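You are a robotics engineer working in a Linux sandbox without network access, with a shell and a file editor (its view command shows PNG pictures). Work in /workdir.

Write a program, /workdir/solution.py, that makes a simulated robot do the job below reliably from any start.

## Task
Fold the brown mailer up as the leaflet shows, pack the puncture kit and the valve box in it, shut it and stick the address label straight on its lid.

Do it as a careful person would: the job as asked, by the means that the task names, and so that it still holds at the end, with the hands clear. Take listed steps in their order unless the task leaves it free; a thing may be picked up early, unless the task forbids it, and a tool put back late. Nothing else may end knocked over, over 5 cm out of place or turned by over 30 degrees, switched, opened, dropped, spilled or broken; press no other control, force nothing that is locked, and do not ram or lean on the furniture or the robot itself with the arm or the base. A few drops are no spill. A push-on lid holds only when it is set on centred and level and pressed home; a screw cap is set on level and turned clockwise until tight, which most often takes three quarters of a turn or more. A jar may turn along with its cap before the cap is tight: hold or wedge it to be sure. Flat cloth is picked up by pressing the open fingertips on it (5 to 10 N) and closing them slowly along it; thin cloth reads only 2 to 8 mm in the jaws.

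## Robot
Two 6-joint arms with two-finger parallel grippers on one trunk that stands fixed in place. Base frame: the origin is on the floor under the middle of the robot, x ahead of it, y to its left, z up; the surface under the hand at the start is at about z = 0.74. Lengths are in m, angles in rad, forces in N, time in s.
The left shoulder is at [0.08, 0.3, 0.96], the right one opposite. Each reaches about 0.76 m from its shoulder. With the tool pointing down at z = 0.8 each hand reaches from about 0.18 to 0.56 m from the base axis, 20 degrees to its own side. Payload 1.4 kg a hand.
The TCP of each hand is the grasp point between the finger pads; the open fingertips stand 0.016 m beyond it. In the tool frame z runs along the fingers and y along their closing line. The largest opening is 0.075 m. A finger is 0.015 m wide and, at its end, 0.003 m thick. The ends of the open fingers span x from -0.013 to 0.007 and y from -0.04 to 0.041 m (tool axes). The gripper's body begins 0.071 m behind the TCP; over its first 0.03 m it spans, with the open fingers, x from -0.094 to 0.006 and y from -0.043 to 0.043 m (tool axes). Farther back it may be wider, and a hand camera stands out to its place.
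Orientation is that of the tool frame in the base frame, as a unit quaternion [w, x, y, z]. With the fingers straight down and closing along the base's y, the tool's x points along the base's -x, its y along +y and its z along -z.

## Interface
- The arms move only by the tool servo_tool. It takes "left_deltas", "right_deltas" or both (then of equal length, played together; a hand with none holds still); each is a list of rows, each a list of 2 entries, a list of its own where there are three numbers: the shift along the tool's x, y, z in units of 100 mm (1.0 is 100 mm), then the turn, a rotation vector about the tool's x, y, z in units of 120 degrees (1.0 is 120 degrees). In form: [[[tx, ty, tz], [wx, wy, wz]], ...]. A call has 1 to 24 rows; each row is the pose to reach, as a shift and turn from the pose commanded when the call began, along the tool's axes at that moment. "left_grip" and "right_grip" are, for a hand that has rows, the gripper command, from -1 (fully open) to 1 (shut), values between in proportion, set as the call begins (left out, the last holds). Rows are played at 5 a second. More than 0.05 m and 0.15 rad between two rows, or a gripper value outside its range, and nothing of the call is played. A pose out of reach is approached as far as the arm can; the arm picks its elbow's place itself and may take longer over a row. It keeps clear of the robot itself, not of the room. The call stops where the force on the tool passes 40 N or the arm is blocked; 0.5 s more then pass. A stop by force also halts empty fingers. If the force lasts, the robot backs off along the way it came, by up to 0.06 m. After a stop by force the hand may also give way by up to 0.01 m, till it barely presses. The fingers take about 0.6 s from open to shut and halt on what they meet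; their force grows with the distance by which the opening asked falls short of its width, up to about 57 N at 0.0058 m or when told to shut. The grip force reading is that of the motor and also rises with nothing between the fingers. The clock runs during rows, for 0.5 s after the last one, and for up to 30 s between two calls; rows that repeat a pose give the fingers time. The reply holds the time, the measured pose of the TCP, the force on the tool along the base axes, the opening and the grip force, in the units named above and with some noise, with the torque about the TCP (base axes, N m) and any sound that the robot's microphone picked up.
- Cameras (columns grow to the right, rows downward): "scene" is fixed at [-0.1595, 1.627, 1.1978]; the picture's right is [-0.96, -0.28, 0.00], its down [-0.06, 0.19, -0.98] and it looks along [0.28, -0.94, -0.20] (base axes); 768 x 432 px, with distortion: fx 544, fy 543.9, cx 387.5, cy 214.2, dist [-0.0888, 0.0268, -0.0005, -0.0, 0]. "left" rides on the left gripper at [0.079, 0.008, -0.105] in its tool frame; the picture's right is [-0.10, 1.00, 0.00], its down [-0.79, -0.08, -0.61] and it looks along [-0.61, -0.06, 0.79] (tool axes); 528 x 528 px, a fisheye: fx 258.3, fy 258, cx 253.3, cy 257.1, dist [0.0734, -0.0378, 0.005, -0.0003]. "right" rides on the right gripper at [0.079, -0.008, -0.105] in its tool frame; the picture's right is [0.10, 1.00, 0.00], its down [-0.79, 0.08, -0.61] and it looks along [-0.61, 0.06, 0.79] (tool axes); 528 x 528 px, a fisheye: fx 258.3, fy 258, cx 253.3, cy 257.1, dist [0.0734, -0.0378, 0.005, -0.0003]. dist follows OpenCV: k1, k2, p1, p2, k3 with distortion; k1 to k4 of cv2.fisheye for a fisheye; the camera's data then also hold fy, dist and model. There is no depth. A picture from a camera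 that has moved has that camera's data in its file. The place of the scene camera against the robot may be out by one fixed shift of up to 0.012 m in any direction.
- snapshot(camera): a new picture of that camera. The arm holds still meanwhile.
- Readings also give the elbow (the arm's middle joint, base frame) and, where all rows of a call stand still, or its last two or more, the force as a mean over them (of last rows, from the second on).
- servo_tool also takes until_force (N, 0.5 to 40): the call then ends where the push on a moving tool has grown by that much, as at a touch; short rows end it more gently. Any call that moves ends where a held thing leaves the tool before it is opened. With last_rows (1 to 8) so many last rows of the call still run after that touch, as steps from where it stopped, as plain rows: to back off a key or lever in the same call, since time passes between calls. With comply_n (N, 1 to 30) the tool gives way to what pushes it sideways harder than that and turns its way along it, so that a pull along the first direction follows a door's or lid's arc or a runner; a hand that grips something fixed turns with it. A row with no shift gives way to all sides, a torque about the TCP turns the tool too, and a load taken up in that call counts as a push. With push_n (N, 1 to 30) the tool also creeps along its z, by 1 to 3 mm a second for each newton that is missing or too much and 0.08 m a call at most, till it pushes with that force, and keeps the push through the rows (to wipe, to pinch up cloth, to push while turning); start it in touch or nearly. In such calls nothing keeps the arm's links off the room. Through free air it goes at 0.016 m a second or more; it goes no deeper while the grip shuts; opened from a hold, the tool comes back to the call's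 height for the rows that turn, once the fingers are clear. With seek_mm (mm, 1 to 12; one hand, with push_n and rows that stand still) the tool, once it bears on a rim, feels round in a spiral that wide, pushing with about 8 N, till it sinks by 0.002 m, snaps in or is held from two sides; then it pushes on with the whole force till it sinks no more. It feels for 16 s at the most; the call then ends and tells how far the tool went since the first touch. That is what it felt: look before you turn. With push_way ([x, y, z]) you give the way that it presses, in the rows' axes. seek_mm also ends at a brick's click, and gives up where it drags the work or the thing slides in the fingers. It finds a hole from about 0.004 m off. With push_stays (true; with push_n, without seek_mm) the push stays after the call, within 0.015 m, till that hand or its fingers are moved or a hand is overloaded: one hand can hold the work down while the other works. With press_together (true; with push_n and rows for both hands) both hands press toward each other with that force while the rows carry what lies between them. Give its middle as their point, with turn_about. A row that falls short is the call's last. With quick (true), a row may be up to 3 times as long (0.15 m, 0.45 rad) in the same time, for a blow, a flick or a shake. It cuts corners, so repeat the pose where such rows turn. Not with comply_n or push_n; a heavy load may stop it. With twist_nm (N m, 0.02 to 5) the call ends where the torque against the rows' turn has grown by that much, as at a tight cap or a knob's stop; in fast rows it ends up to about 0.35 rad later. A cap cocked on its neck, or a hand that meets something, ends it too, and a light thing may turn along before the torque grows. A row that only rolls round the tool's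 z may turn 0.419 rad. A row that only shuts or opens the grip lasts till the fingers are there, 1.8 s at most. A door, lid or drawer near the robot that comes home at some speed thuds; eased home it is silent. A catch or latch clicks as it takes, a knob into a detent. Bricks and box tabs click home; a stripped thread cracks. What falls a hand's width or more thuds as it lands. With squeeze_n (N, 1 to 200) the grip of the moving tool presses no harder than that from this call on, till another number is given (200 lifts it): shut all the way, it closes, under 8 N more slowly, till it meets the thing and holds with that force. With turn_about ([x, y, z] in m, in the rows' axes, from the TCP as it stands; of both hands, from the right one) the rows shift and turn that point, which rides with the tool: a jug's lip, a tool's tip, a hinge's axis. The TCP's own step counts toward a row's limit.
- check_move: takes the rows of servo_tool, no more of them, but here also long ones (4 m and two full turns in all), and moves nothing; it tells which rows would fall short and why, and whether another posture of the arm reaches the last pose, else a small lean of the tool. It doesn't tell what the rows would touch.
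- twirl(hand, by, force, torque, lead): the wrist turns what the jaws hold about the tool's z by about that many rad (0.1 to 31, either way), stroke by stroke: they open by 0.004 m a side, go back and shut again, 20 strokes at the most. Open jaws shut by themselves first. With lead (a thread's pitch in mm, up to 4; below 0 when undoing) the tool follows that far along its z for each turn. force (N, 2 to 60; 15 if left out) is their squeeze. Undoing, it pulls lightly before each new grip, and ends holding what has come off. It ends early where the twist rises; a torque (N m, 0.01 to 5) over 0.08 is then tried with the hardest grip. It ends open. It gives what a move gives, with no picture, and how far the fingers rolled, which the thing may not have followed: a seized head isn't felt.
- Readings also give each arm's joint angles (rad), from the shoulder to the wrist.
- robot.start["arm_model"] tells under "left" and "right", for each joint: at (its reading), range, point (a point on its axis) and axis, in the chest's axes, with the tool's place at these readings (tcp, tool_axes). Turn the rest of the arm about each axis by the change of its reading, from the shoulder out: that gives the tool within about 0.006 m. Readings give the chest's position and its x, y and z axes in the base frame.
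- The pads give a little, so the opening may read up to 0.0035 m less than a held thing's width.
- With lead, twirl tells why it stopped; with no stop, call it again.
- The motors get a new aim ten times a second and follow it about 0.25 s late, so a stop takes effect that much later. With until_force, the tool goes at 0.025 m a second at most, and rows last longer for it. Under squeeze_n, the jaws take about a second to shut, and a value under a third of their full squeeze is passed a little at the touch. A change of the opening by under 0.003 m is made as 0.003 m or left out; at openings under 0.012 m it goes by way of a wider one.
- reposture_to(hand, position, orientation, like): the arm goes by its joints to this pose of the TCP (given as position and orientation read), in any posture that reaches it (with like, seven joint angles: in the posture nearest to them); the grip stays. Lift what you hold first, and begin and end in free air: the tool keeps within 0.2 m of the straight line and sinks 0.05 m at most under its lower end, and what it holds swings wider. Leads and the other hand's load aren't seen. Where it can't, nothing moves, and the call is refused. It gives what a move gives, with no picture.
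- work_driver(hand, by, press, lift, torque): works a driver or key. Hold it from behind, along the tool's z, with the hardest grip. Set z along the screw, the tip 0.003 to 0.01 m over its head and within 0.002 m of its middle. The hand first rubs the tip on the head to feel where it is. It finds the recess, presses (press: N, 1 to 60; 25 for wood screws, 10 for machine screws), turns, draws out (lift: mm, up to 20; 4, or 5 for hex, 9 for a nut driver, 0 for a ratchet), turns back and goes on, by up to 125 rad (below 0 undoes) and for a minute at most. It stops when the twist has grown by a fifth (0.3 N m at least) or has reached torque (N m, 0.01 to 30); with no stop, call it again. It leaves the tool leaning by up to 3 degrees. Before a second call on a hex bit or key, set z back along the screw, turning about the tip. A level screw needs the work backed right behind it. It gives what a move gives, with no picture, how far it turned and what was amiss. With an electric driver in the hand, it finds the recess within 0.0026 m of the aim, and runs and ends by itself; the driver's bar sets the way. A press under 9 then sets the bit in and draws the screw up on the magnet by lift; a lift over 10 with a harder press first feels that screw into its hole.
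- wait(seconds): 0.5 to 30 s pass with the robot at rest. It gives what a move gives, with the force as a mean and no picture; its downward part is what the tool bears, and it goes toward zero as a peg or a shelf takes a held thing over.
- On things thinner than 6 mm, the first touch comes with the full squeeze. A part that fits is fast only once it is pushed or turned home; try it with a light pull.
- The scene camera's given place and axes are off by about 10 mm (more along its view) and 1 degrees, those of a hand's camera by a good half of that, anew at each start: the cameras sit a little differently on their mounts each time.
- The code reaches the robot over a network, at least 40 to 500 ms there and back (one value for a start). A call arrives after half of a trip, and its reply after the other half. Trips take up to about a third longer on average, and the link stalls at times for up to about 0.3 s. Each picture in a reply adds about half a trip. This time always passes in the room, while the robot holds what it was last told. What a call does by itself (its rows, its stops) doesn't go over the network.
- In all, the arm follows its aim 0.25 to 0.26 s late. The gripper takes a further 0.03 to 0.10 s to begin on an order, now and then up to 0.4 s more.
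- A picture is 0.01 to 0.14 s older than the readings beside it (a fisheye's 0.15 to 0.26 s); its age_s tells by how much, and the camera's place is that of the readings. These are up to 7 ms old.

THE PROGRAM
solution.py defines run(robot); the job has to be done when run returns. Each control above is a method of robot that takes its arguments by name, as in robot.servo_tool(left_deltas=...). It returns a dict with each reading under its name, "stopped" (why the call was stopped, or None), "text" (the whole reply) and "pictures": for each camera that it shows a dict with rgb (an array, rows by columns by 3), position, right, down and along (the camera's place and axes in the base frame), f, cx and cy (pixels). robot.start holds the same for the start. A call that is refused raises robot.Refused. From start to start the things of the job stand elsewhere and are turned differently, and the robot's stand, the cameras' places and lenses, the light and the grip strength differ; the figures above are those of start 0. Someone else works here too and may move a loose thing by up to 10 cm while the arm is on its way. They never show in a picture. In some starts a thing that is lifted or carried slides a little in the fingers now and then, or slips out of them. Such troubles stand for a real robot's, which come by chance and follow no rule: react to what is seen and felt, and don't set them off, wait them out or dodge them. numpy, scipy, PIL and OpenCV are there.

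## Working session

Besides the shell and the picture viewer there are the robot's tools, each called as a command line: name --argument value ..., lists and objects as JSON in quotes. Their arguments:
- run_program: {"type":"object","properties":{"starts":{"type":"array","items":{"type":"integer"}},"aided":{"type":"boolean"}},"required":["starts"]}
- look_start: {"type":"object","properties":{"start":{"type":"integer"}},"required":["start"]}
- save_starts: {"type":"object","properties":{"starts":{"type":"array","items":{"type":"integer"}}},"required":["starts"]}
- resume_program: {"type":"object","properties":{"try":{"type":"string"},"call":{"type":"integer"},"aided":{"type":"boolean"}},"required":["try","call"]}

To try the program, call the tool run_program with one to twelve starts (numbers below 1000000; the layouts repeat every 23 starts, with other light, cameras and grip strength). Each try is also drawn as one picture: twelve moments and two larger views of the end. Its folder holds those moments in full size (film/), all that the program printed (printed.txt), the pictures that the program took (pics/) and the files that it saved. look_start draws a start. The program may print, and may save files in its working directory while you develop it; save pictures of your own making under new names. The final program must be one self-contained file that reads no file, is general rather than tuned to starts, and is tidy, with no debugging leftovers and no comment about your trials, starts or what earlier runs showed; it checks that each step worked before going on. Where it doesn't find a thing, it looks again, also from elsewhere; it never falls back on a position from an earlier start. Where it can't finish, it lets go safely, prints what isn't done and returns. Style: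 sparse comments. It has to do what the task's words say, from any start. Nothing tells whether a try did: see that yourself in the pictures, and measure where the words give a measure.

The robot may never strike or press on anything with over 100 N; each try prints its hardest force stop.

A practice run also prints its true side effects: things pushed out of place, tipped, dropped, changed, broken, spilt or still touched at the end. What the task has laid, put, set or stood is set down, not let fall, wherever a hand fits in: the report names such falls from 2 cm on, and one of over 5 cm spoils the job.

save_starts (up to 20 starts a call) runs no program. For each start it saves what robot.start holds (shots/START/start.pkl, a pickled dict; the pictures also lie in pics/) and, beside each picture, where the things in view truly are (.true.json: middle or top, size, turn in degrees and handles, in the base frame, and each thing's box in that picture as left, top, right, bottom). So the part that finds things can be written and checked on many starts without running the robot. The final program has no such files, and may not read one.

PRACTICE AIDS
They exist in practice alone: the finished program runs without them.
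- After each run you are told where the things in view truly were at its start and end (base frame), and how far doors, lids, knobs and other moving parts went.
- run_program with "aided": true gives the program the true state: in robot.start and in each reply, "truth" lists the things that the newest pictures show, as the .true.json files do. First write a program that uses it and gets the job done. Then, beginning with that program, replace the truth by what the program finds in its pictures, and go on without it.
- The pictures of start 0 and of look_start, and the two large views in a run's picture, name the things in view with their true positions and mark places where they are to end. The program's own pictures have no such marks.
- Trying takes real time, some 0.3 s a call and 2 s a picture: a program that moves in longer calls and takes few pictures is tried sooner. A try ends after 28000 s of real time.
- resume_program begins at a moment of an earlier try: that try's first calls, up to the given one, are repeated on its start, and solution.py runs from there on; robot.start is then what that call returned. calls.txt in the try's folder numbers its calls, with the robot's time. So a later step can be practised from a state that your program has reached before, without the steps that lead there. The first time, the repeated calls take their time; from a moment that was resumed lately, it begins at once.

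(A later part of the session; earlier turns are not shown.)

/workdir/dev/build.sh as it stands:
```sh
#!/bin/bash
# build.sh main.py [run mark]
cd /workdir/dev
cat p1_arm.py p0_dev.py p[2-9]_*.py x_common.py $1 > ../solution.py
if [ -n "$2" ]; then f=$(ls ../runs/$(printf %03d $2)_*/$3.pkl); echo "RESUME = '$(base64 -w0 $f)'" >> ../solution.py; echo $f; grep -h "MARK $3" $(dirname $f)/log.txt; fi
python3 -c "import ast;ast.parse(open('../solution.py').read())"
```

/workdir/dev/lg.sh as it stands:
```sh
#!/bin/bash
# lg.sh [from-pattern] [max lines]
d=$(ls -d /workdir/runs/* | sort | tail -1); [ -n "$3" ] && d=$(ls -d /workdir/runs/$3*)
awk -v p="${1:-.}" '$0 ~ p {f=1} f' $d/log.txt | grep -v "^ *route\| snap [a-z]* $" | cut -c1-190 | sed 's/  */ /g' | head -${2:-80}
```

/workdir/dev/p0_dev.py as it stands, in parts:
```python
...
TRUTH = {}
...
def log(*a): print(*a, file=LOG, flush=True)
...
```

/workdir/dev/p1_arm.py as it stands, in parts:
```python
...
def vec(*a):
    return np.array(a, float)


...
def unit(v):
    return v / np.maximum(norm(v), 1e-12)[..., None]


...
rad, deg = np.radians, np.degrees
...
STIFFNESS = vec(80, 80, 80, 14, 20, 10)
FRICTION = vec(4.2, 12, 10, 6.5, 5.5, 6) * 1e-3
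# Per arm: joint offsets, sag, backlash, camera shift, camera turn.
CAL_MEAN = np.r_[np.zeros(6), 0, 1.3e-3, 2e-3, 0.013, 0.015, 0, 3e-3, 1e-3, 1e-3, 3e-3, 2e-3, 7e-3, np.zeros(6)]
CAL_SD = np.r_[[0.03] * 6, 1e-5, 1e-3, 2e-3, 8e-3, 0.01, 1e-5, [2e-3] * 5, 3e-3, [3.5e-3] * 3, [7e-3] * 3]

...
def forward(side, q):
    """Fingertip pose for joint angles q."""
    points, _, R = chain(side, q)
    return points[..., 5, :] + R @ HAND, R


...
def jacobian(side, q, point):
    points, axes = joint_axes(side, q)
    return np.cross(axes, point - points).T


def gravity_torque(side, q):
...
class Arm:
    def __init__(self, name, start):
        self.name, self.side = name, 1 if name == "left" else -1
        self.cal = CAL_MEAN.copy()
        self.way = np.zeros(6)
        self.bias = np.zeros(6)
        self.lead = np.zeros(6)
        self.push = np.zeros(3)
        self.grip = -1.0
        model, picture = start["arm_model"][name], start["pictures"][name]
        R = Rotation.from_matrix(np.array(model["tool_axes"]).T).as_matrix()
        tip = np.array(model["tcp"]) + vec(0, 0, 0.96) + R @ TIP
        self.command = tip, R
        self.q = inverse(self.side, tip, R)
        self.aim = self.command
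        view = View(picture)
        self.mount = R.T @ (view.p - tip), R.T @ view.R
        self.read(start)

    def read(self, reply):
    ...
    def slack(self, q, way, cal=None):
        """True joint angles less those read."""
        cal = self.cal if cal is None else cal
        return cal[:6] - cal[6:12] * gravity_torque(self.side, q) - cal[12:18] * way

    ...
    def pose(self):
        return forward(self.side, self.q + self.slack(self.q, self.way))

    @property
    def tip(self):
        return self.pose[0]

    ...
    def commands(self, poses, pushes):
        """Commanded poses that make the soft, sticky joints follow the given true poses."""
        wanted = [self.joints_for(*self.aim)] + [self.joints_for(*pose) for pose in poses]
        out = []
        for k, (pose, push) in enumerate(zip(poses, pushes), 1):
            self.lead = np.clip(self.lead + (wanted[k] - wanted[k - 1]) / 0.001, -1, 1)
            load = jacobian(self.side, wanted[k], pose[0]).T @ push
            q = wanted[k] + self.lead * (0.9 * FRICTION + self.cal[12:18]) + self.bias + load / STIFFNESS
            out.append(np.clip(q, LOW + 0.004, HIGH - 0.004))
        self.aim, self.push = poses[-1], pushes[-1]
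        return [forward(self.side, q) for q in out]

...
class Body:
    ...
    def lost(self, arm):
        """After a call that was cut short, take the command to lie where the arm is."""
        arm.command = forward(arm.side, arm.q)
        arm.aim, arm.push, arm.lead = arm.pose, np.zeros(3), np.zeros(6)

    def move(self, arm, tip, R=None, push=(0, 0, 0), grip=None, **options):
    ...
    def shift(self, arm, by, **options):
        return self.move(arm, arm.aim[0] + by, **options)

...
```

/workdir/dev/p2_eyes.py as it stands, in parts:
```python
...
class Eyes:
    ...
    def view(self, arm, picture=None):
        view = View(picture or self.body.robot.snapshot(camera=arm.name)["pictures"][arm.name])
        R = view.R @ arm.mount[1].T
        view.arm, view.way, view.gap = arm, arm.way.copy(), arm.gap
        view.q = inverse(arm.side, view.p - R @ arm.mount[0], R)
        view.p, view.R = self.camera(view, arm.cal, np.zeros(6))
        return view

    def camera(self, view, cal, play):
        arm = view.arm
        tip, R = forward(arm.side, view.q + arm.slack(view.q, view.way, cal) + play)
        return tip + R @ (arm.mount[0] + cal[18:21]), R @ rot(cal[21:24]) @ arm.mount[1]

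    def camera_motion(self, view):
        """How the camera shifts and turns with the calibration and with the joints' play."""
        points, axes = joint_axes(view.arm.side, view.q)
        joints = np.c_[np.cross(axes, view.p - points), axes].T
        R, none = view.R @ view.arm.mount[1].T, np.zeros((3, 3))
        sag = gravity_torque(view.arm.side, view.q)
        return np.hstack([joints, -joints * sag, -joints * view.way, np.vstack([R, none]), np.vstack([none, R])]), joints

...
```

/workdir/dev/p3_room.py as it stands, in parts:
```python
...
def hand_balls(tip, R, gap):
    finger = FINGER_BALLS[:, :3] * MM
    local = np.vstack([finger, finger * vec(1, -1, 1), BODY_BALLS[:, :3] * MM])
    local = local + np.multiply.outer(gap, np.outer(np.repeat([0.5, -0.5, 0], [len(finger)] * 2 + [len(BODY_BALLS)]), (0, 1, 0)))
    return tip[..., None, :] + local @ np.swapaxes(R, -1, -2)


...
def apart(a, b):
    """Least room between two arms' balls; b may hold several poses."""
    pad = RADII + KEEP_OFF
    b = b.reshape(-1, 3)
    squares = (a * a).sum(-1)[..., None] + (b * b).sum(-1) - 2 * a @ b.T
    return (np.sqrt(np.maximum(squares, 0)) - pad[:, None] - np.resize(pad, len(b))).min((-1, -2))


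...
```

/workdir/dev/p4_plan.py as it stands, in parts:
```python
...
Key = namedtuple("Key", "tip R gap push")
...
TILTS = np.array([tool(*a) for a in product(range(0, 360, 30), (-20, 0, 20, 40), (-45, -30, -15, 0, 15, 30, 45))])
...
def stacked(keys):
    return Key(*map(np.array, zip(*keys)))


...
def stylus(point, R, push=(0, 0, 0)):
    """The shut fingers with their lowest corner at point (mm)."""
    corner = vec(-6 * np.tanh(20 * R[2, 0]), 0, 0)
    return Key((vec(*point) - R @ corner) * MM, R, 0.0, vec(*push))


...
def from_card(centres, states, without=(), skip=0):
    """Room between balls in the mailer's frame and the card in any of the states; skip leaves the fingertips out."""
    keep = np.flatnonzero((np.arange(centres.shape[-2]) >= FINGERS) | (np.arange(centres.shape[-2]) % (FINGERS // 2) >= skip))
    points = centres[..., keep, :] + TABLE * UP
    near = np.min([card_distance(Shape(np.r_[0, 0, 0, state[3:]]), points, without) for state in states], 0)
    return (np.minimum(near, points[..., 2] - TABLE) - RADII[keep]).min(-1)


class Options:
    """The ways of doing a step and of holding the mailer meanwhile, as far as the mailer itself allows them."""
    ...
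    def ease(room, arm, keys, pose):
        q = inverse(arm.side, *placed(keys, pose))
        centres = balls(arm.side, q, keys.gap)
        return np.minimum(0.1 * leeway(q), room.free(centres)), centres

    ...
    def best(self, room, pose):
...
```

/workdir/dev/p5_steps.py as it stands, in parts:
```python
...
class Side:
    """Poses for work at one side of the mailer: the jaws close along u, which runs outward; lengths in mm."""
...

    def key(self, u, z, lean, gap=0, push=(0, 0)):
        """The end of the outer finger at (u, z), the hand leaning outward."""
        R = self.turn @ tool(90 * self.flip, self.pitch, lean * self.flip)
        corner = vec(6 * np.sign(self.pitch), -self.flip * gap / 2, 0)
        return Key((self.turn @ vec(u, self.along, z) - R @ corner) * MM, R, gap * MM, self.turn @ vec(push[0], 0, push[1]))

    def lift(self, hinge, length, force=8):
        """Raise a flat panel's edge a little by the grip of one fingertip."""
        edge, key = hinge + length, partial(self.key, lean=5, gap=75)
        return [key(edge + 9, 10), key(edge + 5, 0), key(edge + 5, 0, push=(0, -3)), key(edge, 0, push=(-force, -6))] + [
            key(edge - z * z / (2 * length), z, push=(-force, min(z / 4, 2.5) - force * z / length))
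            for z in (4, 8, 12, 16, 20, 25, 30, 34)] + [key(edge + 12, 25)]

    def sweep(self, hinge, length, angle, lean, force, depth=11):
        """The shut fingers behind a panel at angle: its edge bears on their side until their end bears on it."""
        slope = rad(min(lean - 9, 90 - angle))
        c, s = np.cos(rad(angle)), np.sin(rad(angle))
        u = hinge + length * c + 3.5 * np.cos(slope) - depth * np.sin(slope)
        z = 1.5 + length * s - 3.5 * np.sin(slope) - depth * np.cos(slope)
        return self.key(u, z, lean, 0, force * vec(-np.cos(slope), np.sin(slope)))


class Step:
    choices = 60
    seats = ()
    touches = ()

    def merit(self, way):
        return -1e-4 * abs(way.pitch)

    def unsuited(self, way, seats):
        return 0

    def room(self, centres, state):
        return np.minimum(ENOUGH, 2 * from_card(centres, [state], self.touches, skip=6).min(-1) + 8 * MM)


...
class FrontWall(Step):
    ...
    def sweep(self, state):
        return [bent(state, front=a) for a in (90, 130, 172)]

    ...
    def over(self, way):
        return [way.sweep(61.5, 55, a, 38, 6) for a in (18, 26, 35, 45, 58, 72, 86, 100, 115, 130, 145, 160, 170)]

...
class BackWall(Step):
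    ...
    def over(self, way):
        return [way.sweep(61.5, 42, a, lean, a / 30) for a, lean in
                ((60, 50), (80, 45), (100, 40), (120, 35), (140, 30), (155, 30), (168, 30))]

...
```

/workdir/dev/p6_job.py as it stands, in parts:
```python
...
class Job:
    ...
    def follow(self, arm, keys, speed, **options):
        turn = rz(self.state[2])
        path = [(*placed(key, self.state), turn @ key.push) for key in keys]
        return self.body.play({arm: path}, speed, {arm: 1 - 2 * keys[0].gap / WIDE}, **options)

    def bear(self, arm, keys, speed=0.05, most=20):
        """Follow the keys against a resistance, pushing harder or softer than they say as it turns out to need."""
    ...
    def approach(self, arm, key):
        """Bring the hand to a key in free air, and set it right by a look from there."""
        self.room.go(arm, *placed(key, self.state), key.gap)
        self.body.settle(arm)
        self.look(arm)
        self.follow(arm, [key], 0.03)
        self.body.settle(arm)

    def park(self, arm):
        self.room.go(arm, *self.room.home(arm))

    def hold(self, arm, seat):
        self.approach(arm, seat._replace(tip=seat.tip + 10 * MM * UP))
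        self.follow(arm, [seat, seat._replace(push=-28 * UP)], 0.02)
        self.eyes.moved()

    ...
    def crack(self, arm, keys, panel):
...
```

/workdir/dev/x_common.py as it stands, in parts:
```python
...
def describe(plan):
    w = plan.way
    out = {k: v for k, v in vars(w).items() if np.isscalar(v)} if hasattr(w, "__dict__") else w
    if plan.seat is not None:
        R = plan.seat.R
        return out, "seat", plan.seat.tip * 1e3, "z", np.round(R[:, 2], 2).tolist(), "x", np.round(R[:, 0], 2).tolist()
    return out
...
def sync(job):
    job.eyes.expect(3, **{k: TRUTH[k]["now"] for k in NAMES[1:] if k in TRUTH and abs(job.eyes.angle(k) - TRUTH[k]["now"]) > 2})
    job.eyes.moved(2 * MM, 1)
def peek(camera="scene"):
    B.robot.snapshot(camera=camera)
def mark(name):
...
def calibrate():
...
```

View /workdir/start0/pics/000_scene.png

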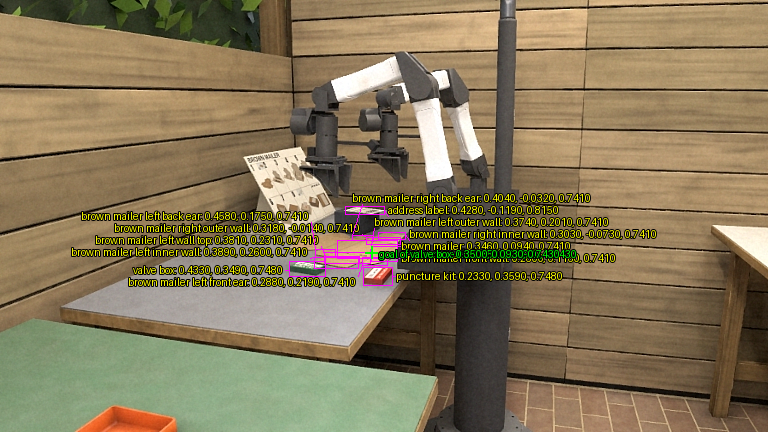

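```bash
cd /workdir/dev && python3 - <<'E'
import re
s=open('p1_arm.py').read()
s=s.replace("CAL_MEAN = np.r_[np.zeros(6), 0, 1.3e-3, 2e-3, 0.013, 0.015, 0, 3e-3,","CAL_MEAN = np.r_[np.zeros(6), 1.3e-3, 1.3e-3, 2e-3, 0.013, 0.015, 0.01, 3e-3,")
s=s.replace("CAL_SD = np.r_[[0.03] * 6, 1e-5, 1e-3, 2e-3, 8e-3, 0.01, 1e-5,","CAL_SD = np.r_[[0.03] * 6, 1e-5, 1e-3, 2e-3, 8e-3, 0.01, 6e-3,")
s=s.replace("""        return forward(self.side, self.q + self.slack(self.q, self.way))
""","""        return forward(self.side, self.q + self.slack(self.q, self.way) - self.cal[6:12] * self.load)
""")
s=s.replace("""            load = jacobian(self.side, wanted[k], pose[0]).T @ push
            q = wanted[k] + self.lead * (0.9 * FRICTION + self.cal[12:18]) + self.bias + load / STIFFNESS
""","""            self.load = jacobian(self.side, wanted[k], pose[0]).T @ push
            q = wanted[k] + self.lead * (0.9 * FRICTION + self.cal[12:18]) + self.bias + self.load * (1 / STIFFNESS + self.cal[6:12])
""")
s=s.replace("        self.push = np.zeros(3)\n","        self.push, self.load = np.zeros(3), np.zeros(6)\n")
s=s.replace("        arm.aim, arm.push, arm.lead = arm.pose, np.zeros(3), np.zeros(6)\n","        arm.push, arm.load, arm.lead = np.zeros(3), np.zeros(6), np.zeros(6)\n        arm.aim = arm.pose\n")
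open('p1_arm.py','w').write(s)
s=open('p2_eyes.py').read()
s=s.replace("view.arm, view.way, view.gap = arm, arm.way.copy(), arm.gap","view.arm, view.way, view.gap, view.load = arm, arm.way.copy(), arm.gap, arm.load")
s=s.replace("arm.slack(view.q, view.way, cal) + play)","arm.slack(view.q, view.way, cal) - cal[6:12] * view.load + play)")
s=s.replace("sag = gravity_torque(view.arm.side, view.q)","sag = gravity_torque(view.arm.side, view.q) + view.load")
open('p2_eyes.py','w').write(s)
s=open('p5_steps.py').read()
s=s.replace("def key(self, u, z, lean, gap=0, push=(0, 0)):","def key(self, u, z, lean, gap=0, push=(0, 0), along=None):")
s=s.replace("vec(u, self.along, z) - R @ corner","vec(u, self.along if along is None else along, z) - R @ corner")
open('p5_steps.py','w').write(s)
E
cat > e12.py <<'E'
def main():
    calibrate(); mark("cal")
    step = FrontWall(); plan = Options(step, J.state).best(J.room, J.state); log(describe(plan), plan.arm.name)
    J.park(B.right); J.hold(B.left, plan.seat); mark("held")
    arm = B.right
    for flip in (1, -1):
        w = Side(0, flip, -84, 0)
        log(flip, Options.ease(J.room, arm, stacked(w.lift(80, 56.7)), J.state)[0].min())
E
./build.sh e12.py
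```

```text
(no output)
```

run_program --starts '[13]' --aided true

```text
start 13: the program crashed; ended at 39 s after 19 calls; force stops 0; side effects: none; picture: runs/025_start13/film.png
truly, at the start (base frame, m): brown mailer middle [0.39, -0.017, 0.741], turned -42.0 degrees; puncture kit middle [0.247, 0.293, 0.748], turned 168.0 degrees; brown mailer inside top [0.393, -0.014, 0.743], turned -42.0 degrees; valve box middle [0.396, 0.38, 0.748], turned 95.0 degrees; address label middle [0.316, -0.325, 0.815], turned -114.0 degrees; brown mailer front wall middle [0.331, -0.083, 0.741], turned to 0.0 degrees (shut 90.0, open 0.0); brown mailer right front ear middle [0.412, -0.154, 0.741], turned to -0.0 degrees (shut 90.0, open 0.0); brown mailer left front ear middle [0.252, -0.012, 0.741], turned to -0.0 degrees (shut 90.0, open 0.0); brown mailer left back ear middle [0.368, 0.12, 0.741], turned to 0.0 degrees (shut 90.0, open 0.0); brown mailer left lid wing middle [0.44, 0.177, 0.741], turned to 0.0 degrees (shut 90.0, open 0.0); brown mailer left inner wall middle [0.261, 0.097, 0.741], turned to 0.0 degrees (shut 90.0, open 0.0); brown mailer right outer wall middle [0.473, -0.091, 0.741], turned to 0.0 degrees (shut 90.0, open 0.0); brown mailer left wall top middle [0.284, 0.077, 0.741], turned to 0.0 degrees (shut 90.0, open 0.0); brown mailer left outer wall middle [0.307, 0.057, 0.741], turned to 0.0 degrees (shut 90.0, open 0.0); brown mailer right wall top middle [0.496, -0.111, 0.741], turned to 0.0 degrees (shut 90.0, open 0.0); label feeder middle [0.34, -0.335, 0.777], turned -114.0 degrees
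truly, at the end (base frame, m): brown mailer middle [0.39, -0.017, 0.741], turned -42.0 degrees; puncture kit middle [0.247, 0.293, 0.748], turned 168.0 degrees; brown mailer inside top [0.393, -0.014, 0.743], turned -42.0 degrees; valve box middle [0.396, 0.38, 0.748], turned 95.0 degrees; address label middle [0.316, -0.325, 0.815], turned -114.0 degrees; brown mailer back wall middle [0.449, 0.05, 0.741], turned to -0.0 degrees (shut 90.0, open 0.0); brown mailer left outer wall middle [0.307, 0.057, 0.741], turned to 0.0 degrees (shut 90.0, open 0.0); brown mailer front wall middle [0.331, -0.083, 0.741], turned to 0.0 degrees (shut 90.0, open 0.0); brown mailer left back ear middle [0.368, 0.12, 0.741], turned to 0.0 degrees (shut 90.0, open 0.0); brown mailer left wall top middle [0.284, 0.077, 0.741], turned to 0.0 degrees (shut 90.0, open 0.0); brown mailer right outer wall middle [0.473, -0.091, 0.741], turned to 0.0 degrees (shut 90.0, open 0.0); brown mailer left front ear middle [0.252, -0.012, 0.741], turned to -0.0 degrees (shut 90.0, open 0.0); brown mailer right back ear middle [0.529, -0.023, 0.741], turned to 0.0 degrees (shut 90.0, open 0.0); brown mailer left inner wall middle [0.261, 0.097, 0.741], turned to 0.0 degrees (shut 90.0, open 0.0); brown mailer lid middle [0.507, 0.115, 0.741], turned to -0.0 degrees (shut 90.0, open 0.0); brown mailer right wall top middle [0.496, -0.111, 0.741], turned to 0.0 degrees (shut 90.0, open 0.0)
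truly, parts that move: brown mailer front wall turns from 90 (shut) to 0 (open) degrees: 0 at the start, 0 to 0 on the way, 0 at the end; brown mailer right front ear turns from 90 (shut) to 0 (open) degrees: -0 at the start, -0 to -0 on the way, -0 at the end; brown mailer left front ear turns from 90 (shut) to 0 (open) degrees: -0 at the start, -0 to -0 on the way, -0 at the end; brown mailer left back ear turns from 90 (shut) to 0 (open) degrees: 0 at the start, 0 to 0 on the way, 0 at the end; brown mailer left lid wing turns from 90 (shut) to 0 (open) degrees: 0 at the start, 0 to 0 on the way, 0 at the end; brown mailer left inner wall turns from 90 (shut) to 0 (open) degrees: 0 at the start, 0 to 0 on the way, 0 at the end; brown mailer right outer wall turns from 90 (shut) to 0 (open) degrees: 0 at the start, 0 to 0 on the way, 0 at the end; brown mailer left wall top turns from 90 (shut) to 0 (open) degrees: 0 at the start, 0 to 0 on the way, 0 at the end
mark cal 18
Traceback (most recent call last):
  File "solution.py", line 1337, in run
    try: main()
         ~~~~^^
  File "solution.py", line 1342, in main
    J.park(B.right); J.hold(B.left, plan.seat); mark("held")
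                     ~~~~~~^^^^^^^^^^^^^^^^^^^
  File "solution.py", line 1202, in hold
    self.approach(arm, seat._replace(tip=seat.tip + 10 * MM * UP))
    ~~~~~~~~~~~~~^^^^^^^^^^^^^^^^^^^^^^^^^^^^^^^^^^^^^^^^^^^^^^^^^
  File "solution.py", line 1192, in approach
    self.room.go(arm, *placed(key, self.state), key.gap)
    ~~~~~~~~~~~~^^^^^^^^^^^^^^^^^^^^^^^^^^^^^^^^^^^^^^^^
  File "solution.py", line 818, in go
    self.body.play({arm: list(zip(*forward(arm.side, way)))}, speed, {arm: 1 - 2 * gap / WIDE})
    ~~~~~~~~~~~~~~^^^^^^^^^^^^^^^^^^^^^^^^^^^^^^^^^^^^^^^^^^^^^^^^^^^^^^^^^^^^^^^^^^^^^^^^^^^^^
  File "solution.py", line 268, in play
    commands = {arm: arm.commands([r[:2] for r in rows], [r[2] for r in rows])
                     ~~~~~~~~~~~~^^^^^^^^^^^^^^^^^^^^^^^^^^^^^^^^^^^^^^^^^^^^^
  File "solution.py", line 202, in commands
    wanted = [self.joints_for(*self.aim)] + [self.joints_for(*pose) for pose in poses]
                                             ~~~~~~~~~~~~~~~^^^^^^^
  File "solution.py", line 197, in joints_for
    raise GiveUp(f"the {self.name} hand can't reach {np.round(tip, 3)}")
<run_path>.GiveUp: the left hand can't reach [0.3 0.  0.8]
```

```bash
cd /workdir/dev && ./lg.sh "MARK cal"
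```

```text
MARK cal 18
({'flip': 1, 'along': 35, 'pitch': 30}, 'seat', array([51.5, 20.6, 4.5]), 'z', [-0.66, 0.34, -0.66], 'x', [-0.24, -0.94, -0.24]) left
19 r [ 126.9 -320.9 229.4] e [ 0.9 -0.8 -0.6] F [-2. -1. -1.] g 0.0 
```

```bash
cd /workdir/dev && cat >> x_common.py <<'E'
def seat_for(arm, points, worker_keys, states=None):
    other = J.room.other(arm)
    seats = stacked([stylus(p, R) for p in points for R in TILTS])
    room = 2 * from_card(hand_balls(*seats[:3]), states or [J.state], skip=3)
    ease, centres = Options.ease(J.room, arm, seats, J.state)
    we, wc = Options.ease(J.room, other, stacked(worker_keys), J.state)
    ease = np.minimum(np.minimum(np.minimum(ease, room), apart(centres, wc)), 0.03) - 0.01 * seats.R[:, 2, 2] - 0.01
    k = ease.argmax(); log("seat", "%.1f" % (ease[k] * 1e3), "worker %.1f" % (we.min() * 1e3), seats.tip[k] * 1e3, np.round(seats.R[k][:, 2], 2).tolist())
    return Key(*(a[k] for a in seats))
def ease(arm, keys): return round(1e3 * Options.ease(J.room, arm, stacked(keys), J.state)[0].min(), 1)
E
cat > e12.py <<'E'
def ramp(way, s=1):
    return [way.key(122, 10, 38, along=124 * s), way.key(117, 0, 38, along=124 * s), way.key(104, 0, 38, 0, (-1.5, -1), 122 * s),
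            way.key(109, 0.5, 38, 0, (-3, 0), 95 * s), way.key(109, 1, 38, 0, (-4, 2), 70 * s), way.key(109, 2, 38, 0, (-4, 2))]
def main():
    arm = B.right
    for flip in (1, -1):
        for pitch in (-20, 0, 20):
            log(flip, pitch, ease(arm, Side(0, flip, -84, pitch).lift(80, 56.7)), ease(arm, ramp(Side(-90, flip, 35, pitch))), ease(arm, FrontWall().over(Side(-90, flip, 35, pitch))))
    w1 = max((Side(0, f, -84, 0) for f in (1, -1)), key=lambda w: ease(arm, w.lift(80, 56.7)))
    w2 = Side(-90, 1, 35, 0)
    J.park(arm)
    J.hold(B.left, seat_for(B.left, FrontWall.seats, w1.lift(80, 56.7) + ramp(w2) + FrontWall().over(w2))); mark("held")
    J.crack(arm, w1.lift(80, 56.7), "front_ear_r"); mark("cracked")
    J.approach(arm, ramp(w2)[0])
    for k in ramp(w2)[1:]: J.follow(arm, [k], 0.02)
    mark("under")
    J.bear(arm, FrontWall().over(w2))
    J.eyes.view(arm); peek()
    for k in FrontWall().over(w2)[:4:-2] + [w2.key(95, 50, 35)]: J.follow(arm, [k._replace(push=k.push*0)], 0.08)
    B.robot.wait(seconds=5); B.shift(arm, 0); peek()
E
./build.sh e12.py 25 cal
```

```text
../runs/025_start13/cal.pkl
MARK cal 18
```

resume_program --try "runs/025_start13" --call 18 --aided true

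```text
start 13: the program did not end by itself; ended at 39 s after 1 calls; force stops 0; side effects: none; picture: runs/026_start13/film.png
truly, at the start (base frame, m): brown mailer middle [0.39, -0.017, 0.741], turned -42.0 degrees; puncture kit middle [0.247, 0.293, 0.748], turned 168.0 degrees; brown mailer inside top [0.393, -0.014, 0.743], turned -42.0 degrees; valve box middle [0.396, 0.38, 0.748], turned 95.0 degrees; address label middle [0.316, -0.325, 0.815], turned -114.0 degrees; brown mailer front wall middle [0.331, -0.083, 0.741], turned to 0.0 degrees (shut 90.0, open 0.0); brown mailer right front ear middle [0.412, -0.154, 0.741], turned to -0.0 degrees (shut 90.0, open 0.0); brown mailer left front ear middle [0.252, -0.012, 0.741], turned to -0.0 degrees (shut 90.0, open 0.0); brown mailer left back ear middle [0.368, 0.12, 0.741], turned to 0.0 degrees (shut 90.0, open 0.0); brown mailer left lid wing middle [0.44, 0.177, 0.741], turned to 0.0 degrees (shut 90.0, open 0.0); brown mailer left inner wall middle [0.261, 0.097, 0.741], turned to 0.0 degrees (shut 90.0, open 0.0); brown mailer right outer wall middle [0.473, -0.091, 0.741], turned to 0.0 degrees (shut 90.0, open 0.0); brown mailer left wall top middle [0.284, 0.077, 0.741], turned to 0.0 degrees (shut 90.0, open 0.0); brown mailer left outer wall middle [0.307, 0.057, 0.741], turned to 0.0 degrees (shut 90.0, open 0.0); brown mailer right wall top middle [0.496, -0.111, 0.741], turned to 0.0 degrees (shut 90.0, open 0.0); label feeder middle [0.34, -0.335, 0.777], turned -114.0 degrees
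truly, at the end (base frame, m): brown mailer middle [0.39, -0.017, 0.741], turned -42.0 degrees; puncture kit middle [0.247, 0.293, 0.748], turned 168.0 degrees; brown mailer inside top [0.393, -0.014, 0.743], turned -42.0 degrees; valve box middle [0.396, 0.38, 0.748], turned 95.0 degrees; address label middle [0.316, -0.325, 0.815], turned -114.0 degrees; brown mailer back wall middle [0.449, 0.05, 0.741], turned to -0.0 degrees (shut 90.0, open 0.0); brown mailer left outer wall middle [0.307, 0.057, 0.741], turned to 0.0 degrees (shut 90.0, open 0.0); brown mailer front wall middle [0.331, -0.083, 0.741], turned to 0.0 degrees (shut 90.0, open 0.0); brown mailer left back ear middle [0.368, 0.12, 0.741], turned to 0.0 degrees (shut 90.0, open 0.0); brown mailer left wall top middle [0.284, 0.077, 0.741], turned to 0.0 degrees (shut 90.0, open 0.0); brown mailer right outer wall middle [0.473, -0.091, 0.741], turned to 0.0 degrees (shut 90.0, open 0.0); brown mailer left front ear middle [0.252, -0.012, 0.741], turned to -0.0 degrees (shut 90.0, open 0.0); brown mailer right back ear middle [0.529, -0.023, 0.741], turned to 0.0 degrees (shut 90.0, open 0.0); brown mailer left inner wall middle [0.261, 0.097, 0.741], turned to 0.0 degrees (shut 90.0, open 0.0); brown mailer lid middle [0.507, 0.115, 0.741], turned to -0.0 degrees (shut 90.0, open 0.0); brown mailer right wall top middle [0.496, -0.111, 0.741], turned to 0.0 degrees (shut 90.0, open 0.0)
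truly, parts that move: brown mailer front wall turns from 90 (shut) to 0 (open) degrees: 0 at the start, 0 to 0 on the way, 0 at the end; brown mailer right front ear turns from 90 (shut) to 0 (open) degrees: -0 at the start, -0 to -0 on the way, -0 at the end; brown mailer left front ear turns from 90 (shut) to 0 (open) degrees: -0 at the start, -0 to -0 on the way, -0 at the end; brown mailer left back ear turns from 90 (shut) to 0 (open) degrees: 0 at the start, 0 to 0 on the way, 0 at the end; brown mailer left lid wing turns from 90 (shut) to 0 (open) degrees: 0 at the start, 0 to 0 on the way, 0 at the end; brown mailer left inner wall turns from 90 (shut) to 0 (open) degrees: 0 at the start, 0 to 0 on the way, 0 at the end; brown mailer right outer wall turns from 90 (shut) to 0 (open) degrees: 0 at the start, 0 to 0 on the way, 0 at the end; brown mailer left wall top turns from 90 (shut) to 0 (open) degrees: 0 at the start, 0 to 0 on the way, 0 at the end
```

```bash
cd /workdir/dev && ./lg.sh . 110
```

```text
1 -20 13.5 -15.8 4.3
1 0 29.5 -16.0 10.4
1 20 2.8 -14.8 10.9
-1 -20 -54.5 -25.8 -27.5
-1 0 -57.8 -3.3 -5.0
-1 20 -64.8 -37.1 0.2
19 r [ 126.7 -321. 229.4] e [ 0.8 -0.9 -0.6] F [-2. -2. -1.] g 0.0 
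```

```bash
cd /workdir/dev && python3 - <<'E'
s=open('x_common.py').read()
s=s.replace("""    ease = np.minimum(np.minimum(np.minimum(ease, room), apart(centres, wc)), 0.03) - 0.01 * seats.R[:, 2, 2] - 0.01
""","""    ease = np.minimum(ease, room); top = np.argsort(-ease)[:300]; sep = np.full(len(ease), -1.0)
    sep[top] = np.min([apart(centres[top], c) for c in wc], 0)
    ease = np.minimum(np.minimum(ease, sep), 0.03) - 0.01 * seats.R[:, 2, 2] - 0.01
""")
open('x_common.py','w').write(s)
s=open('p5_steps.py').read()
a=s.index("    def sweep(self, hinge"); b=s.index("class Step:")
s=s[:a]+'''    def sweep(self, hinge, length, angle, lean, force, depth=11, gap=75):
        """The outer finger behind a panel at angle: its edge bears on the pad until the finger's end bears on it."""
        slope = rad(min(lean, 90 - angle))
        c, s = np.cos(rad(angle)), np.sin(rad(angle))
        u = hinge + length * c + 1.5 * s - depth * np.sin(slope)
        z = 1.5 + length * s - 1.5 * c - depth * np.cos(slope)
        return self.key(u, z, lean, gap, force * vec(-np.cos(slope), np.sin(slope)))


'''+s[b:]
s=s.replace("way.sweep(61.5, 55, a, 38, 6)","way.sweep(61.5, 55, a, 30, 6)")
open('p5_steps.py','w').write(s)
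E
cat > e12.py <<'E'
def ramp(way, s=1):
    key = partial(way.key, lean=30, gap=75)
    return [key(120, 10, along=124 * s), key(115, 1, along=124 * s), key(102, 1, push=(-1.5, -1), along=122 * s),
            key(109, 1, push=(-3, 0), along=95 * s), key(110, 1.5, push=(-4, 2), along=70 * s), key(110, 2, push=(-4, 2))]
def main():
    arm = B.right
    for flip in (1, -1):
        for pitch in (-20, 0, 20):
            log(flip, pitch, ease(arm, Side(0, flip, -84, pitch).lift(80, 56.7)), ease(arm, ramp(Side(-90, flip, 35, pitch))), ease(arm, FrontWall().over(Side(-90, flip, 35, pitch))))
    w1 = max((Side(0, f, -84, 0) for f in (1, -1)), key=lambda w: ease(arm, w.lift(80, 56.7)))
    w2 = max((Side(-90, f, 35, p) for f in (1, -1) for p in (-20, 0, 20)), key=lambda w: ease(arm, ramp(w) + FrontWall().over(w)))
    J.park(arm)
    J.hold(B.left, seat_for(B.left, FrontWall.seats, w1.lift(80, 56.7)[::4] + ramp(w2) + FrontWall().over(w2)[::2])); mark("held")
    J.crack(arm, w1.lift(80, 56.7), "front_ear_r"); mark("cracked")
    J.approach(arm, ramp(w2)[0])
    for k in ramp(w2)[1:]: J.follow(arm, [k], 0.02)
    mark("under")
    J.bear(arm, FrontWall().over(w2))
    J.eyes.view(arm); peek()
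    for k in FrontWall().over(w2)[:4:-2] + [w2.key(95, 50, 30, 75)]: J.follow(arm, [k._replace(push=k.push*0)], 0.08)
    B.robot.wait(seconds=5); B.shift(arm, 0); peek()
E
./build.sh e12.py 25 cal
```

```text
../runs/025_start13/cal.pkl
MARK cal 18
```

resume_program --try "runs/025_start13" --call 18 --aided true

```text
start 13: the program ran to its end; ended at 108 s after 44 calls; force stops 0; side effects: spares box is still touched; picture: runs/027_start13/film.png
truly, at the start (base frame, m): brown mailer middle [0.39, -0.017, 0.741], turned -42.0 degrees; puncture kit middle [0.247, 0.293, 0.748], turned 168.0 degrees; brown mailer inside top [0.393, -0.014, 0.743], turned -42.0 degrees; valve box middle [0.396, 0.38, 0.748], turned 95.0 degrees; address label middle [0.316, -0.325, 0.815], turned -114.0 degrees; brown mailer front wall middle [0.331, -0.083, 0.741], turned to 0.0 degrees (shut 90.0, open 0.0); brown mailer right front ear middle [0.412, -0.154, 0.741], turned to -0.0 degrees (shut 90.0, open 0.0); brown mailer left front ear middle [0.252, -0.012, 0.741], turned to -0.0 degrees (shut 90.0, open 0.0); brown mailer left back ear middle [0.368, 0.12, 0.741], turned to 0.0 degrees (shut 90.0, open 0.0); brown mailer left lid wing middle [0.44, 0.177, 0.741], turned to 0.0 degrees (shut 90.0, open 0.0); brown mailer left inner wall middle [0.261, 0.097, 0.741], turned to 0.0 degrees (shut 90.0, open 0.0); brown mailer right outer wall middle [0.473, -0.091, 0.741], turned to 0.0 degrees (shut 90.0, open 0.0); brown mailer left wall top middle [0.284, 0.077, 0.741], turned to 0.0 degrees (shut 90.0, open 0.0); brown mailer left outer wall middle [0.307, 0.057, 0.741], turned to 0.0 degrees (shut 90.0, open 0.0); brown mailer right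 wall top middle [0.496, -0.111, 0.741], turned to 0.0 degrees (shut 90.0, open 0.0); label feeder middle [0.34, -0.335, 0.777], turned -114.0 degrees
truly, at the end (base frame, m): brown mailer middle [0.386, -0.018, 0.741], turned -44.0 degrees; puncture kit middle [0.247, 0.293, 0.748], turned 168.0 degrees; brown mailer inside top [0.389, -0.015, 0.743], turned -44.0 degrees; valve box middle [0.396, 0.38, 0.748], turned 95.0 degrees; address label middle [0.316, -0.325, 0.815], turned -114.0 degrees; brown mailer left outer wall middle [0.306, 0.06, 0.742], turned to 0.0 degrees (shut 90.0, open 0.0); brown mailer right front ear middle [0.383, -0.138, 0.769], turned to 84.2 degrees (shut 90.0, open 0.0); brown mailer left back ear middle [0.371, 0.12, 0.742], turned to 0.0 degrees (shut 90.0, open 0.0); brown mailer left wall top middle [0.284, 0.082, 0.742], turned to -0.0 degrees (shut 90.0, open 0.0); brown mailer front wall middle [0.324, -0.081, 0.742], turned to 0.0 degrees (shut 90.0, open 0.0); brown mailer back wall middle [0.448, 0.046, 0.742], turned to 0.0 degrees (shut 90.0, open 0.0); brown mailer left inner wall middle [0.263, 0.103, 0.742], turned to -0.0 degrees (shut 90.0, open 0.0); brown mailer left front ear middle [0.248, -0.005, 0.742], turned to 0.0 degrees (shut 90.0, open 0.0); brown mailer right outer wall middle [0.465, -0.095, 0.742], turned to 0.1 degrees (shut 90.0, open 0.0); brown mailer right wall top middle [0.487, -0.117, 0.742], turned to -0.0 degrees (shut 90.0, open 0.0); brown mailer left lid wing middle [0.445, 0.174, 0.742], turned to 0.0 degrees (shut 90.0, open 0.0)
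truly, parts that move: brown mailer front wall turns from 90 (shut) to 0 (open) degrees: 0 at the start, 0 to 1.8 on the way, 0 at the end; brown mailer right front ear turns from 90 (shut) to 0 (open) degrees: -0 at the start, -0 to 153 on the way, 84.2 at the end; brown mailer left front ear turns from 90 (shut) to 0 (open) degrees: -0 at the start, -0 to -0 on the way, 0 at the end; brown mailer left back ear turns from 90 (shut) to 0 (open) degrees: 0 at the start, 0 to 0 on the way, 0 at the end; brown mailer left lid wing turns from 90 (shut) to 0 (open) degrees: 0 at the start, 0 to 0 on the way, 0 at the end; brown mailer left inner wall turns from 90 (shut) to 0 (open) degrees: 0 at the start, 0 to 0 on the way, -0 at the end; brown mailer right outer wall turns from 90 (shut) to 0 (open) degrees: 0 at the start, 0 to 0.1 on the way, 0.1 at the end; brown mailer left wall top turns from 90 (shut) to 0 (open) degrees: 0 at the start, 0 to 0 on the way, -0 at the end
mark held 23
mark cracked 30
mark under 39
```

```bash
cd /workdir/dev && ./lg.sh . 110
```

```text
1 -20 13.5 27.5 36.9
1 0 29.5 23.4 42.8
1 20 2.8 22.6 46.0
-1 -20 -54.5 3.5 4.2
-1 0 -57.8 3.5 29.7
-1 20 -64.8 -23.3 8.3
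19 r [ 126.2 -320.4 229.3] e [ 0.3 -0.3 -0.7] F [-2. -1. -1.] g 0.0 
seat 29.7 worker 27.5 [-50. 15. 3.] [0.22, -0.13, -0.97]
20 l [-49.9 15.4 12.3] e [ 0.1 0.4 -0.7] F [ 0. -1. 1.] g 0.0 
 fit 162 off [-7.1 1.8] 1.4 {}
22 l [-51.2 15.2 11.2] e [-1.2 0.2 -1.8] F [ 1. -0. -0.] g 0.0 
23 l [-55. 7.8 0.1] e [-5. -7.2 -2.9] F [ 1. 2. 28.] g 0.0 
MARK held 23
24 r [106.8 -84.7 14.3] e [-1.6 -0.7 1.1] F [-1. -2. 0.] g 74.4 
 fit 122 off [-7.1 2.4] 1.5 {}
26 r [108.4 -83.8 14.5] e [0. 0.2 1.2] F [-1. -2. 1.] g 74.4 
27 r [105.3 -83.7 5.4] e [1. 0.3 2.1] F [1. 0. 6.] g 74.4 
28 r [104. -82.5 5.8] e [4.7 1.5 2.5] F [6. 2. 6.] g 75.1 
29 r [ 93.1 -85.9 33.4] e [ 3.9 -1.9 -3.9] F [7. 3. 2.] g 75.1 mailer=(389, -17, 741, -43, 0) front_ear_r=30
30 r [112.2 -84.6 28.1] e [ 0.8 -0.6 -0.2] F [-1. -2. 0.] g 74.4 front_ear_r=10
MARK cracked 30
31 r [117. -90. 29.] e [-1.4 -1.5 -1.6] F [0. 0. 1.] g 74.4 
32 r [117.8 -89.1 29.2] e [-0.5 -0.6 -1.3] F [ 1. 1. -0.] g 74.4 
 fit 153 off [-6.3 3.2] 1.7 {}
34 r [117.5 -88.7 28.9] e [-0.8 -0.1 -1.6] F [ 2. 0. -1.] g 74.4 
35 r [119. -82.8 23. ] e [0.6 0.7 1.5] F [-1. -2. 1.] g 74.4 
36 r [120.9 -74.7 22.8] e [ 4.5 -4.2 1.2] F [-2. -6. 4.] g 74.7 front_ear_r=14
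37 r [106. -68.7 23.8] e [16.6 8.9 2.3] F [ 4. -0. 0.] g 74.7 front_ear_r=36 front=2
38 r [ 85.4 -64.8 27.1] e [21. 13.8 5.1] F [ 5. -1. -1.] g 74.7 front_ear_r=71
39 r [ 71.8 -48.9 33.6] e [42.4 29.6 11. ] F [6. 2. 0.] g 74.4 mailer=(386, -18, 741, -44, 0) front_ear_r=121 front=0
MARK under 39
40 r [ 45.3 -49.1 45.9] e [15.9 28.2 17.9] F [-0. -0. -2.] g 74.4 front_ear_r=148
 bear 6.0
41 r [ 41.1 -54.4 47.6] e [11.7 20.2 12.3] F [-1. -1. -0.] g 74.4 front_ear_r=149
 bear 3.0
42 r [ 33.8 -63.4 47.3] e [4.4 7. 4.5] F [ 2. 1. -1.] g 74.4 front_ear_r=153
 bear 0.0
43 r [ 30.1 -63.4 51.2] e [0.7 1.1 0.9] F [ 0. -2. -1.] g 74.4 front_ear_r=150
 bear 0.0
44 r [ 30.3 -53.6 59.6] e [1. 1.4 1.3] F [ 1. -1. 0.] g 74.4 front_ear_r=141
 bear 0.0
45 r [ 29.7 -44.5 63.9] e [0.3 0.6 0.5] F [-1. -3. 1.] g 74.4 front_ear_r=138
 bear 0.0
46 r [ 30.2 -33.3 68.1] e [0.9 1.3 2.3] F [ 0. -1. 1.] g 74.4 front_ear_r=119
 bear 0.0
47 r [ 30.3 -22.6 66.4] e [0.9 1.2 0.7] F [-2. -1. 1.] g 74.4 front_ear_r=86
 bear 0.0
48 r [ 29.9 -11. 63.4] e [0.5 1.8 0.9] F [-1. -3. 1.] g 74.4 
 bear 0.0
49 r [28.2 -0.6 58.8] e [-1.1 2.3 2.1] F [-1. -2. 1.] g 74.4 
 bear 0.0
50 r [27.4 5.8 49.9] e [-1.9 0.6 1.4] F [-1. -2. 0.] g 74.4 
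 bear 0.0
51 r [28.2 11.1 39. ] e [-1.2 0.3 0.5] F [ 0. -2. 0.] g 74.4 
 bear 0.4
52 r [27.8 14.6 32.2] e [-1.6 1.6 1. ] F [-1. -2. 1.] g 74.4 
 bear 0.6
55 r [28.5 16. 32.4] e [-0.9 3. 1.3] F [-2. -3. 0.] g 74.4 
56 r [27.4 5.4 47.3] e [-2. 0.3 -1.2] F [ 0. 2. -1.] g 74.4 
57 r [ 28.1 -12. 61.2] e [-1.2 0.8 -1.3] F [ 1. 2. -2.] g 74.4 
58 r [ 28.6 -31.3 66.5] e [-0.8 3.3 0.7] F [2. 4. 1.] g 74.4 front_ear_r=84
59 r [ 29. -61.8 69.5] e [-0.3 1.7 -1. ] F [ 1. 2. -1.] g 74.4 
61 r [ 29.1 -62.2 69.4] e [-0.2 1.4 -1.1] F [ 2. 2. -1.] g 74.4 
```

```bash
cd /workdir/dev && cat > e13.py <<'E'
def main():
    arm = B.right; way = Side(-90, 1, 35, 0)
    B.shift(B.left, 0, push=(0, 0, -32))
    edge, L = 116.5, 55
    for N, lean in ((14, 3), (12, 3), (10, 3)):
        key = partial(way.key, lean=lean, gap=75)
        log("TRIAL", N, lean)
        J.approach(arm, key(edge + 9, 10))
        J.follow(arm, [key(edge + 5, 0), key(edge + 5, 0, push=(0, -3))], 0.02)
        J.follow(arm, [key(edge, 0, push=(-6, -5))], 0.01)
        J.follow(arm, [key(edge, 0, push=(-N, -8))], 0.01)
        J.follow(arm, [key(edge, 0, push=(-N, -2))], 0.01)
        for z in (3, 6, 9, 12, 16, 20, 25):
            J.follow(arm, [key(edge - z * z / (2 * L), z, push=(-N, min(z / 4, 2.5) - N * z / L))], 0.02)
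            if (arm.tip - arm.aim[0]) @ unit(arm.push) > 0.012: break
        J.follow(arm, [key(edge - 6, 25)], 0.05)
        J.follow(arm, [key(edge + 12, 25)], 0.05)
        sync(J)
        if TRUTH["front"]["now"] > 4: break
E
./build.sh e13.py 27 held
```

```text
../runs/027_start13/held.pkl
MARK held 23
```

resume_program --try "runs/027_start13" --call 23 --aided true

```text
start 13: the program ran to its end; ended at 109 s after 47 calls; force stops 0; side effects: spares box is still touched; picture: runs/028_start13/film.png
truly, at the start (base frame, m): brown mailer middle [0.39, -0.017, 0.741], turned -42.0 degrees; puncture kit middle [0.247, 0.293, 0.748], turned 168.0 degrees; brown mailer inside top [0.393, -0.014, 0.743], turned -42.0 degrees; valve box middle [0.396, 0.38, 0.748], turned 95.0 degrees; address label middle [0.316, -0.325, 0.815], turned -114.0 degrees; brown mailer front wall middle [0.331, -0.083, 0.741], turned to 0.0 degrees (shut 90.0, open 0.0); brown mailer right front ear middle [0.412, -0.154, 0.741], turned to -0.0 degrees (shut 90.0, open 0.0); brown mailer left front ear middle [0.252, -0.012, 0.741], turned to -0.0 degrees (shut 90.0, open 0.0); brown mailer left back ear middle [0.368, 0.12, 0.741], turned to 0.0 degrees (shut 90.0, open 0.0); brown mailer left lid wing middle [0.44, 0.177, 0.741], turned to 0.0 degrees (shut 90.0, open 0.0); brown mailer left inner wall middle [0.261, 0.097, 0.741], turned to 0.0 degrees (shut 90.0, open 0.0); brown mailer right outer wall middle [0.473, -0.091, 0.741], turned to 0.0 degrees (shut 90.0, open 0.0); brown mailer left wall top middle [0.284, 0.077, 0.741], turned to 0.0 degrees (shut 90.0, open 0.0); brown mailer left outer wall middle [0.307, 0.057, 0.741], turned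 to 0.0 degrees (shut 90.0, open 0.0); brown mailer right wall top middle [0.496, -0.111, 0.741], turned to 0.0 degrees (shut 90.0, open 0.0); label feeder middle [0.34, -0.335, 0.777], turned -114.0 degrees
truly, at the end (base frame, m): brown mailer middle [0.401, -0.008, 0.741], turned -34.0 degrees; puncture kit middle [0.247, 0.293, 0.748], turned 168.0 degrees; brown mailer inside top [0.403, -0.005, 0.743], turned -34.0 degrees; valve box middle [0.396, 0.38, 0.748], turned 95.0 degrees; address label middle [0.316, -0.325, 0.815], turned -114.0 degrees; brown mailer front wall middle [0.351, -0.082, 0.742], turned to 0.0 degrees (shut 90.0, open 0.0); brown mailer left outer wall middle [0.309, 0.054, 0.742], turned to 0.0 degrees (shut 90.0, open 0.0); brown mailer left back ear middle [0.362, 0.124, 0.742], turned to 0.0 degrees (shut 90.0, open 0.0); brown mailer left wall top middle [0.284, 0.071, 0.742], turned to -0.0 degrees (shut 90.0, open 0.0); brown mailer back wall middle [0.451, 0.065, 0.742], turned to 0.0 degrees (shut 90.0, open 0.0); brown mailer right front ear middle [0.441, -0.141, 0.742], turned to 0.0 degrees (shut 90.0, open 0.0); brown mailer left inner wall middle [0.259, 0.088, 0.742], turned to -0.0 degrees (shut 90.0, open 0.0); brown mailer left front ear middle [0.263, -0.021, 0.742], turned to 0.0 degrees (shut 90.0, open 0.0); brown mailer right outer wall middle [0.493, -0.071, 0.742], turned to 0.1 degrees (shut 90.0, open 0.0); brown mailer right wall top middle [0.519, -0.088, 0.742], turned to -0.0 degrees (shut 90.0, open 0.0); brown mailer left lid wing middle [0.425, 0.191, 0.742], turned to 0.0 degrees (shut 90.0, open 0.0)
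truly, parts that move: brown mailer front wall turns from 90 (shut) to 0 (open) degrees: 0 at the start, 0 to 12.7 on the way, 0 at the end; brown mailer right front ear turns from 90 (shut) to 0 (open) degrees: -0 at the start, -0 to -0 on the way, 0 at the end; brown mailer left front ear turns from 90 (shut) to 0 (open) degrees: -0 at the start, -0 to -0 on the way, 0 at the end; brown mailer left back ear turns from 90 (shut) to 0 (open) degrees: 0 at the start, 0 to 0 on the way, 0 at the end; brown mailer left lid wing turns from 90 (shut) to 0 (open) degrees: 0 at the start, 0 to 0 on the way, 0 at the end; brown mailer left inner wall turns from 90 (shut) to 0 (open) degrees: 0 at the start, 0 to 0 on the way, -0 at the end; brown mailer right outer wall turns from 90 (shut) to 0 (open) degrees: 0 at the start, 0 to 0.1 on the way, 0.1 at the end; brown mailer left wall top turns from 90 (shut) to 0 (open) degrees: 0 at the start, 0 to 0 on the way, -0 at the end
```

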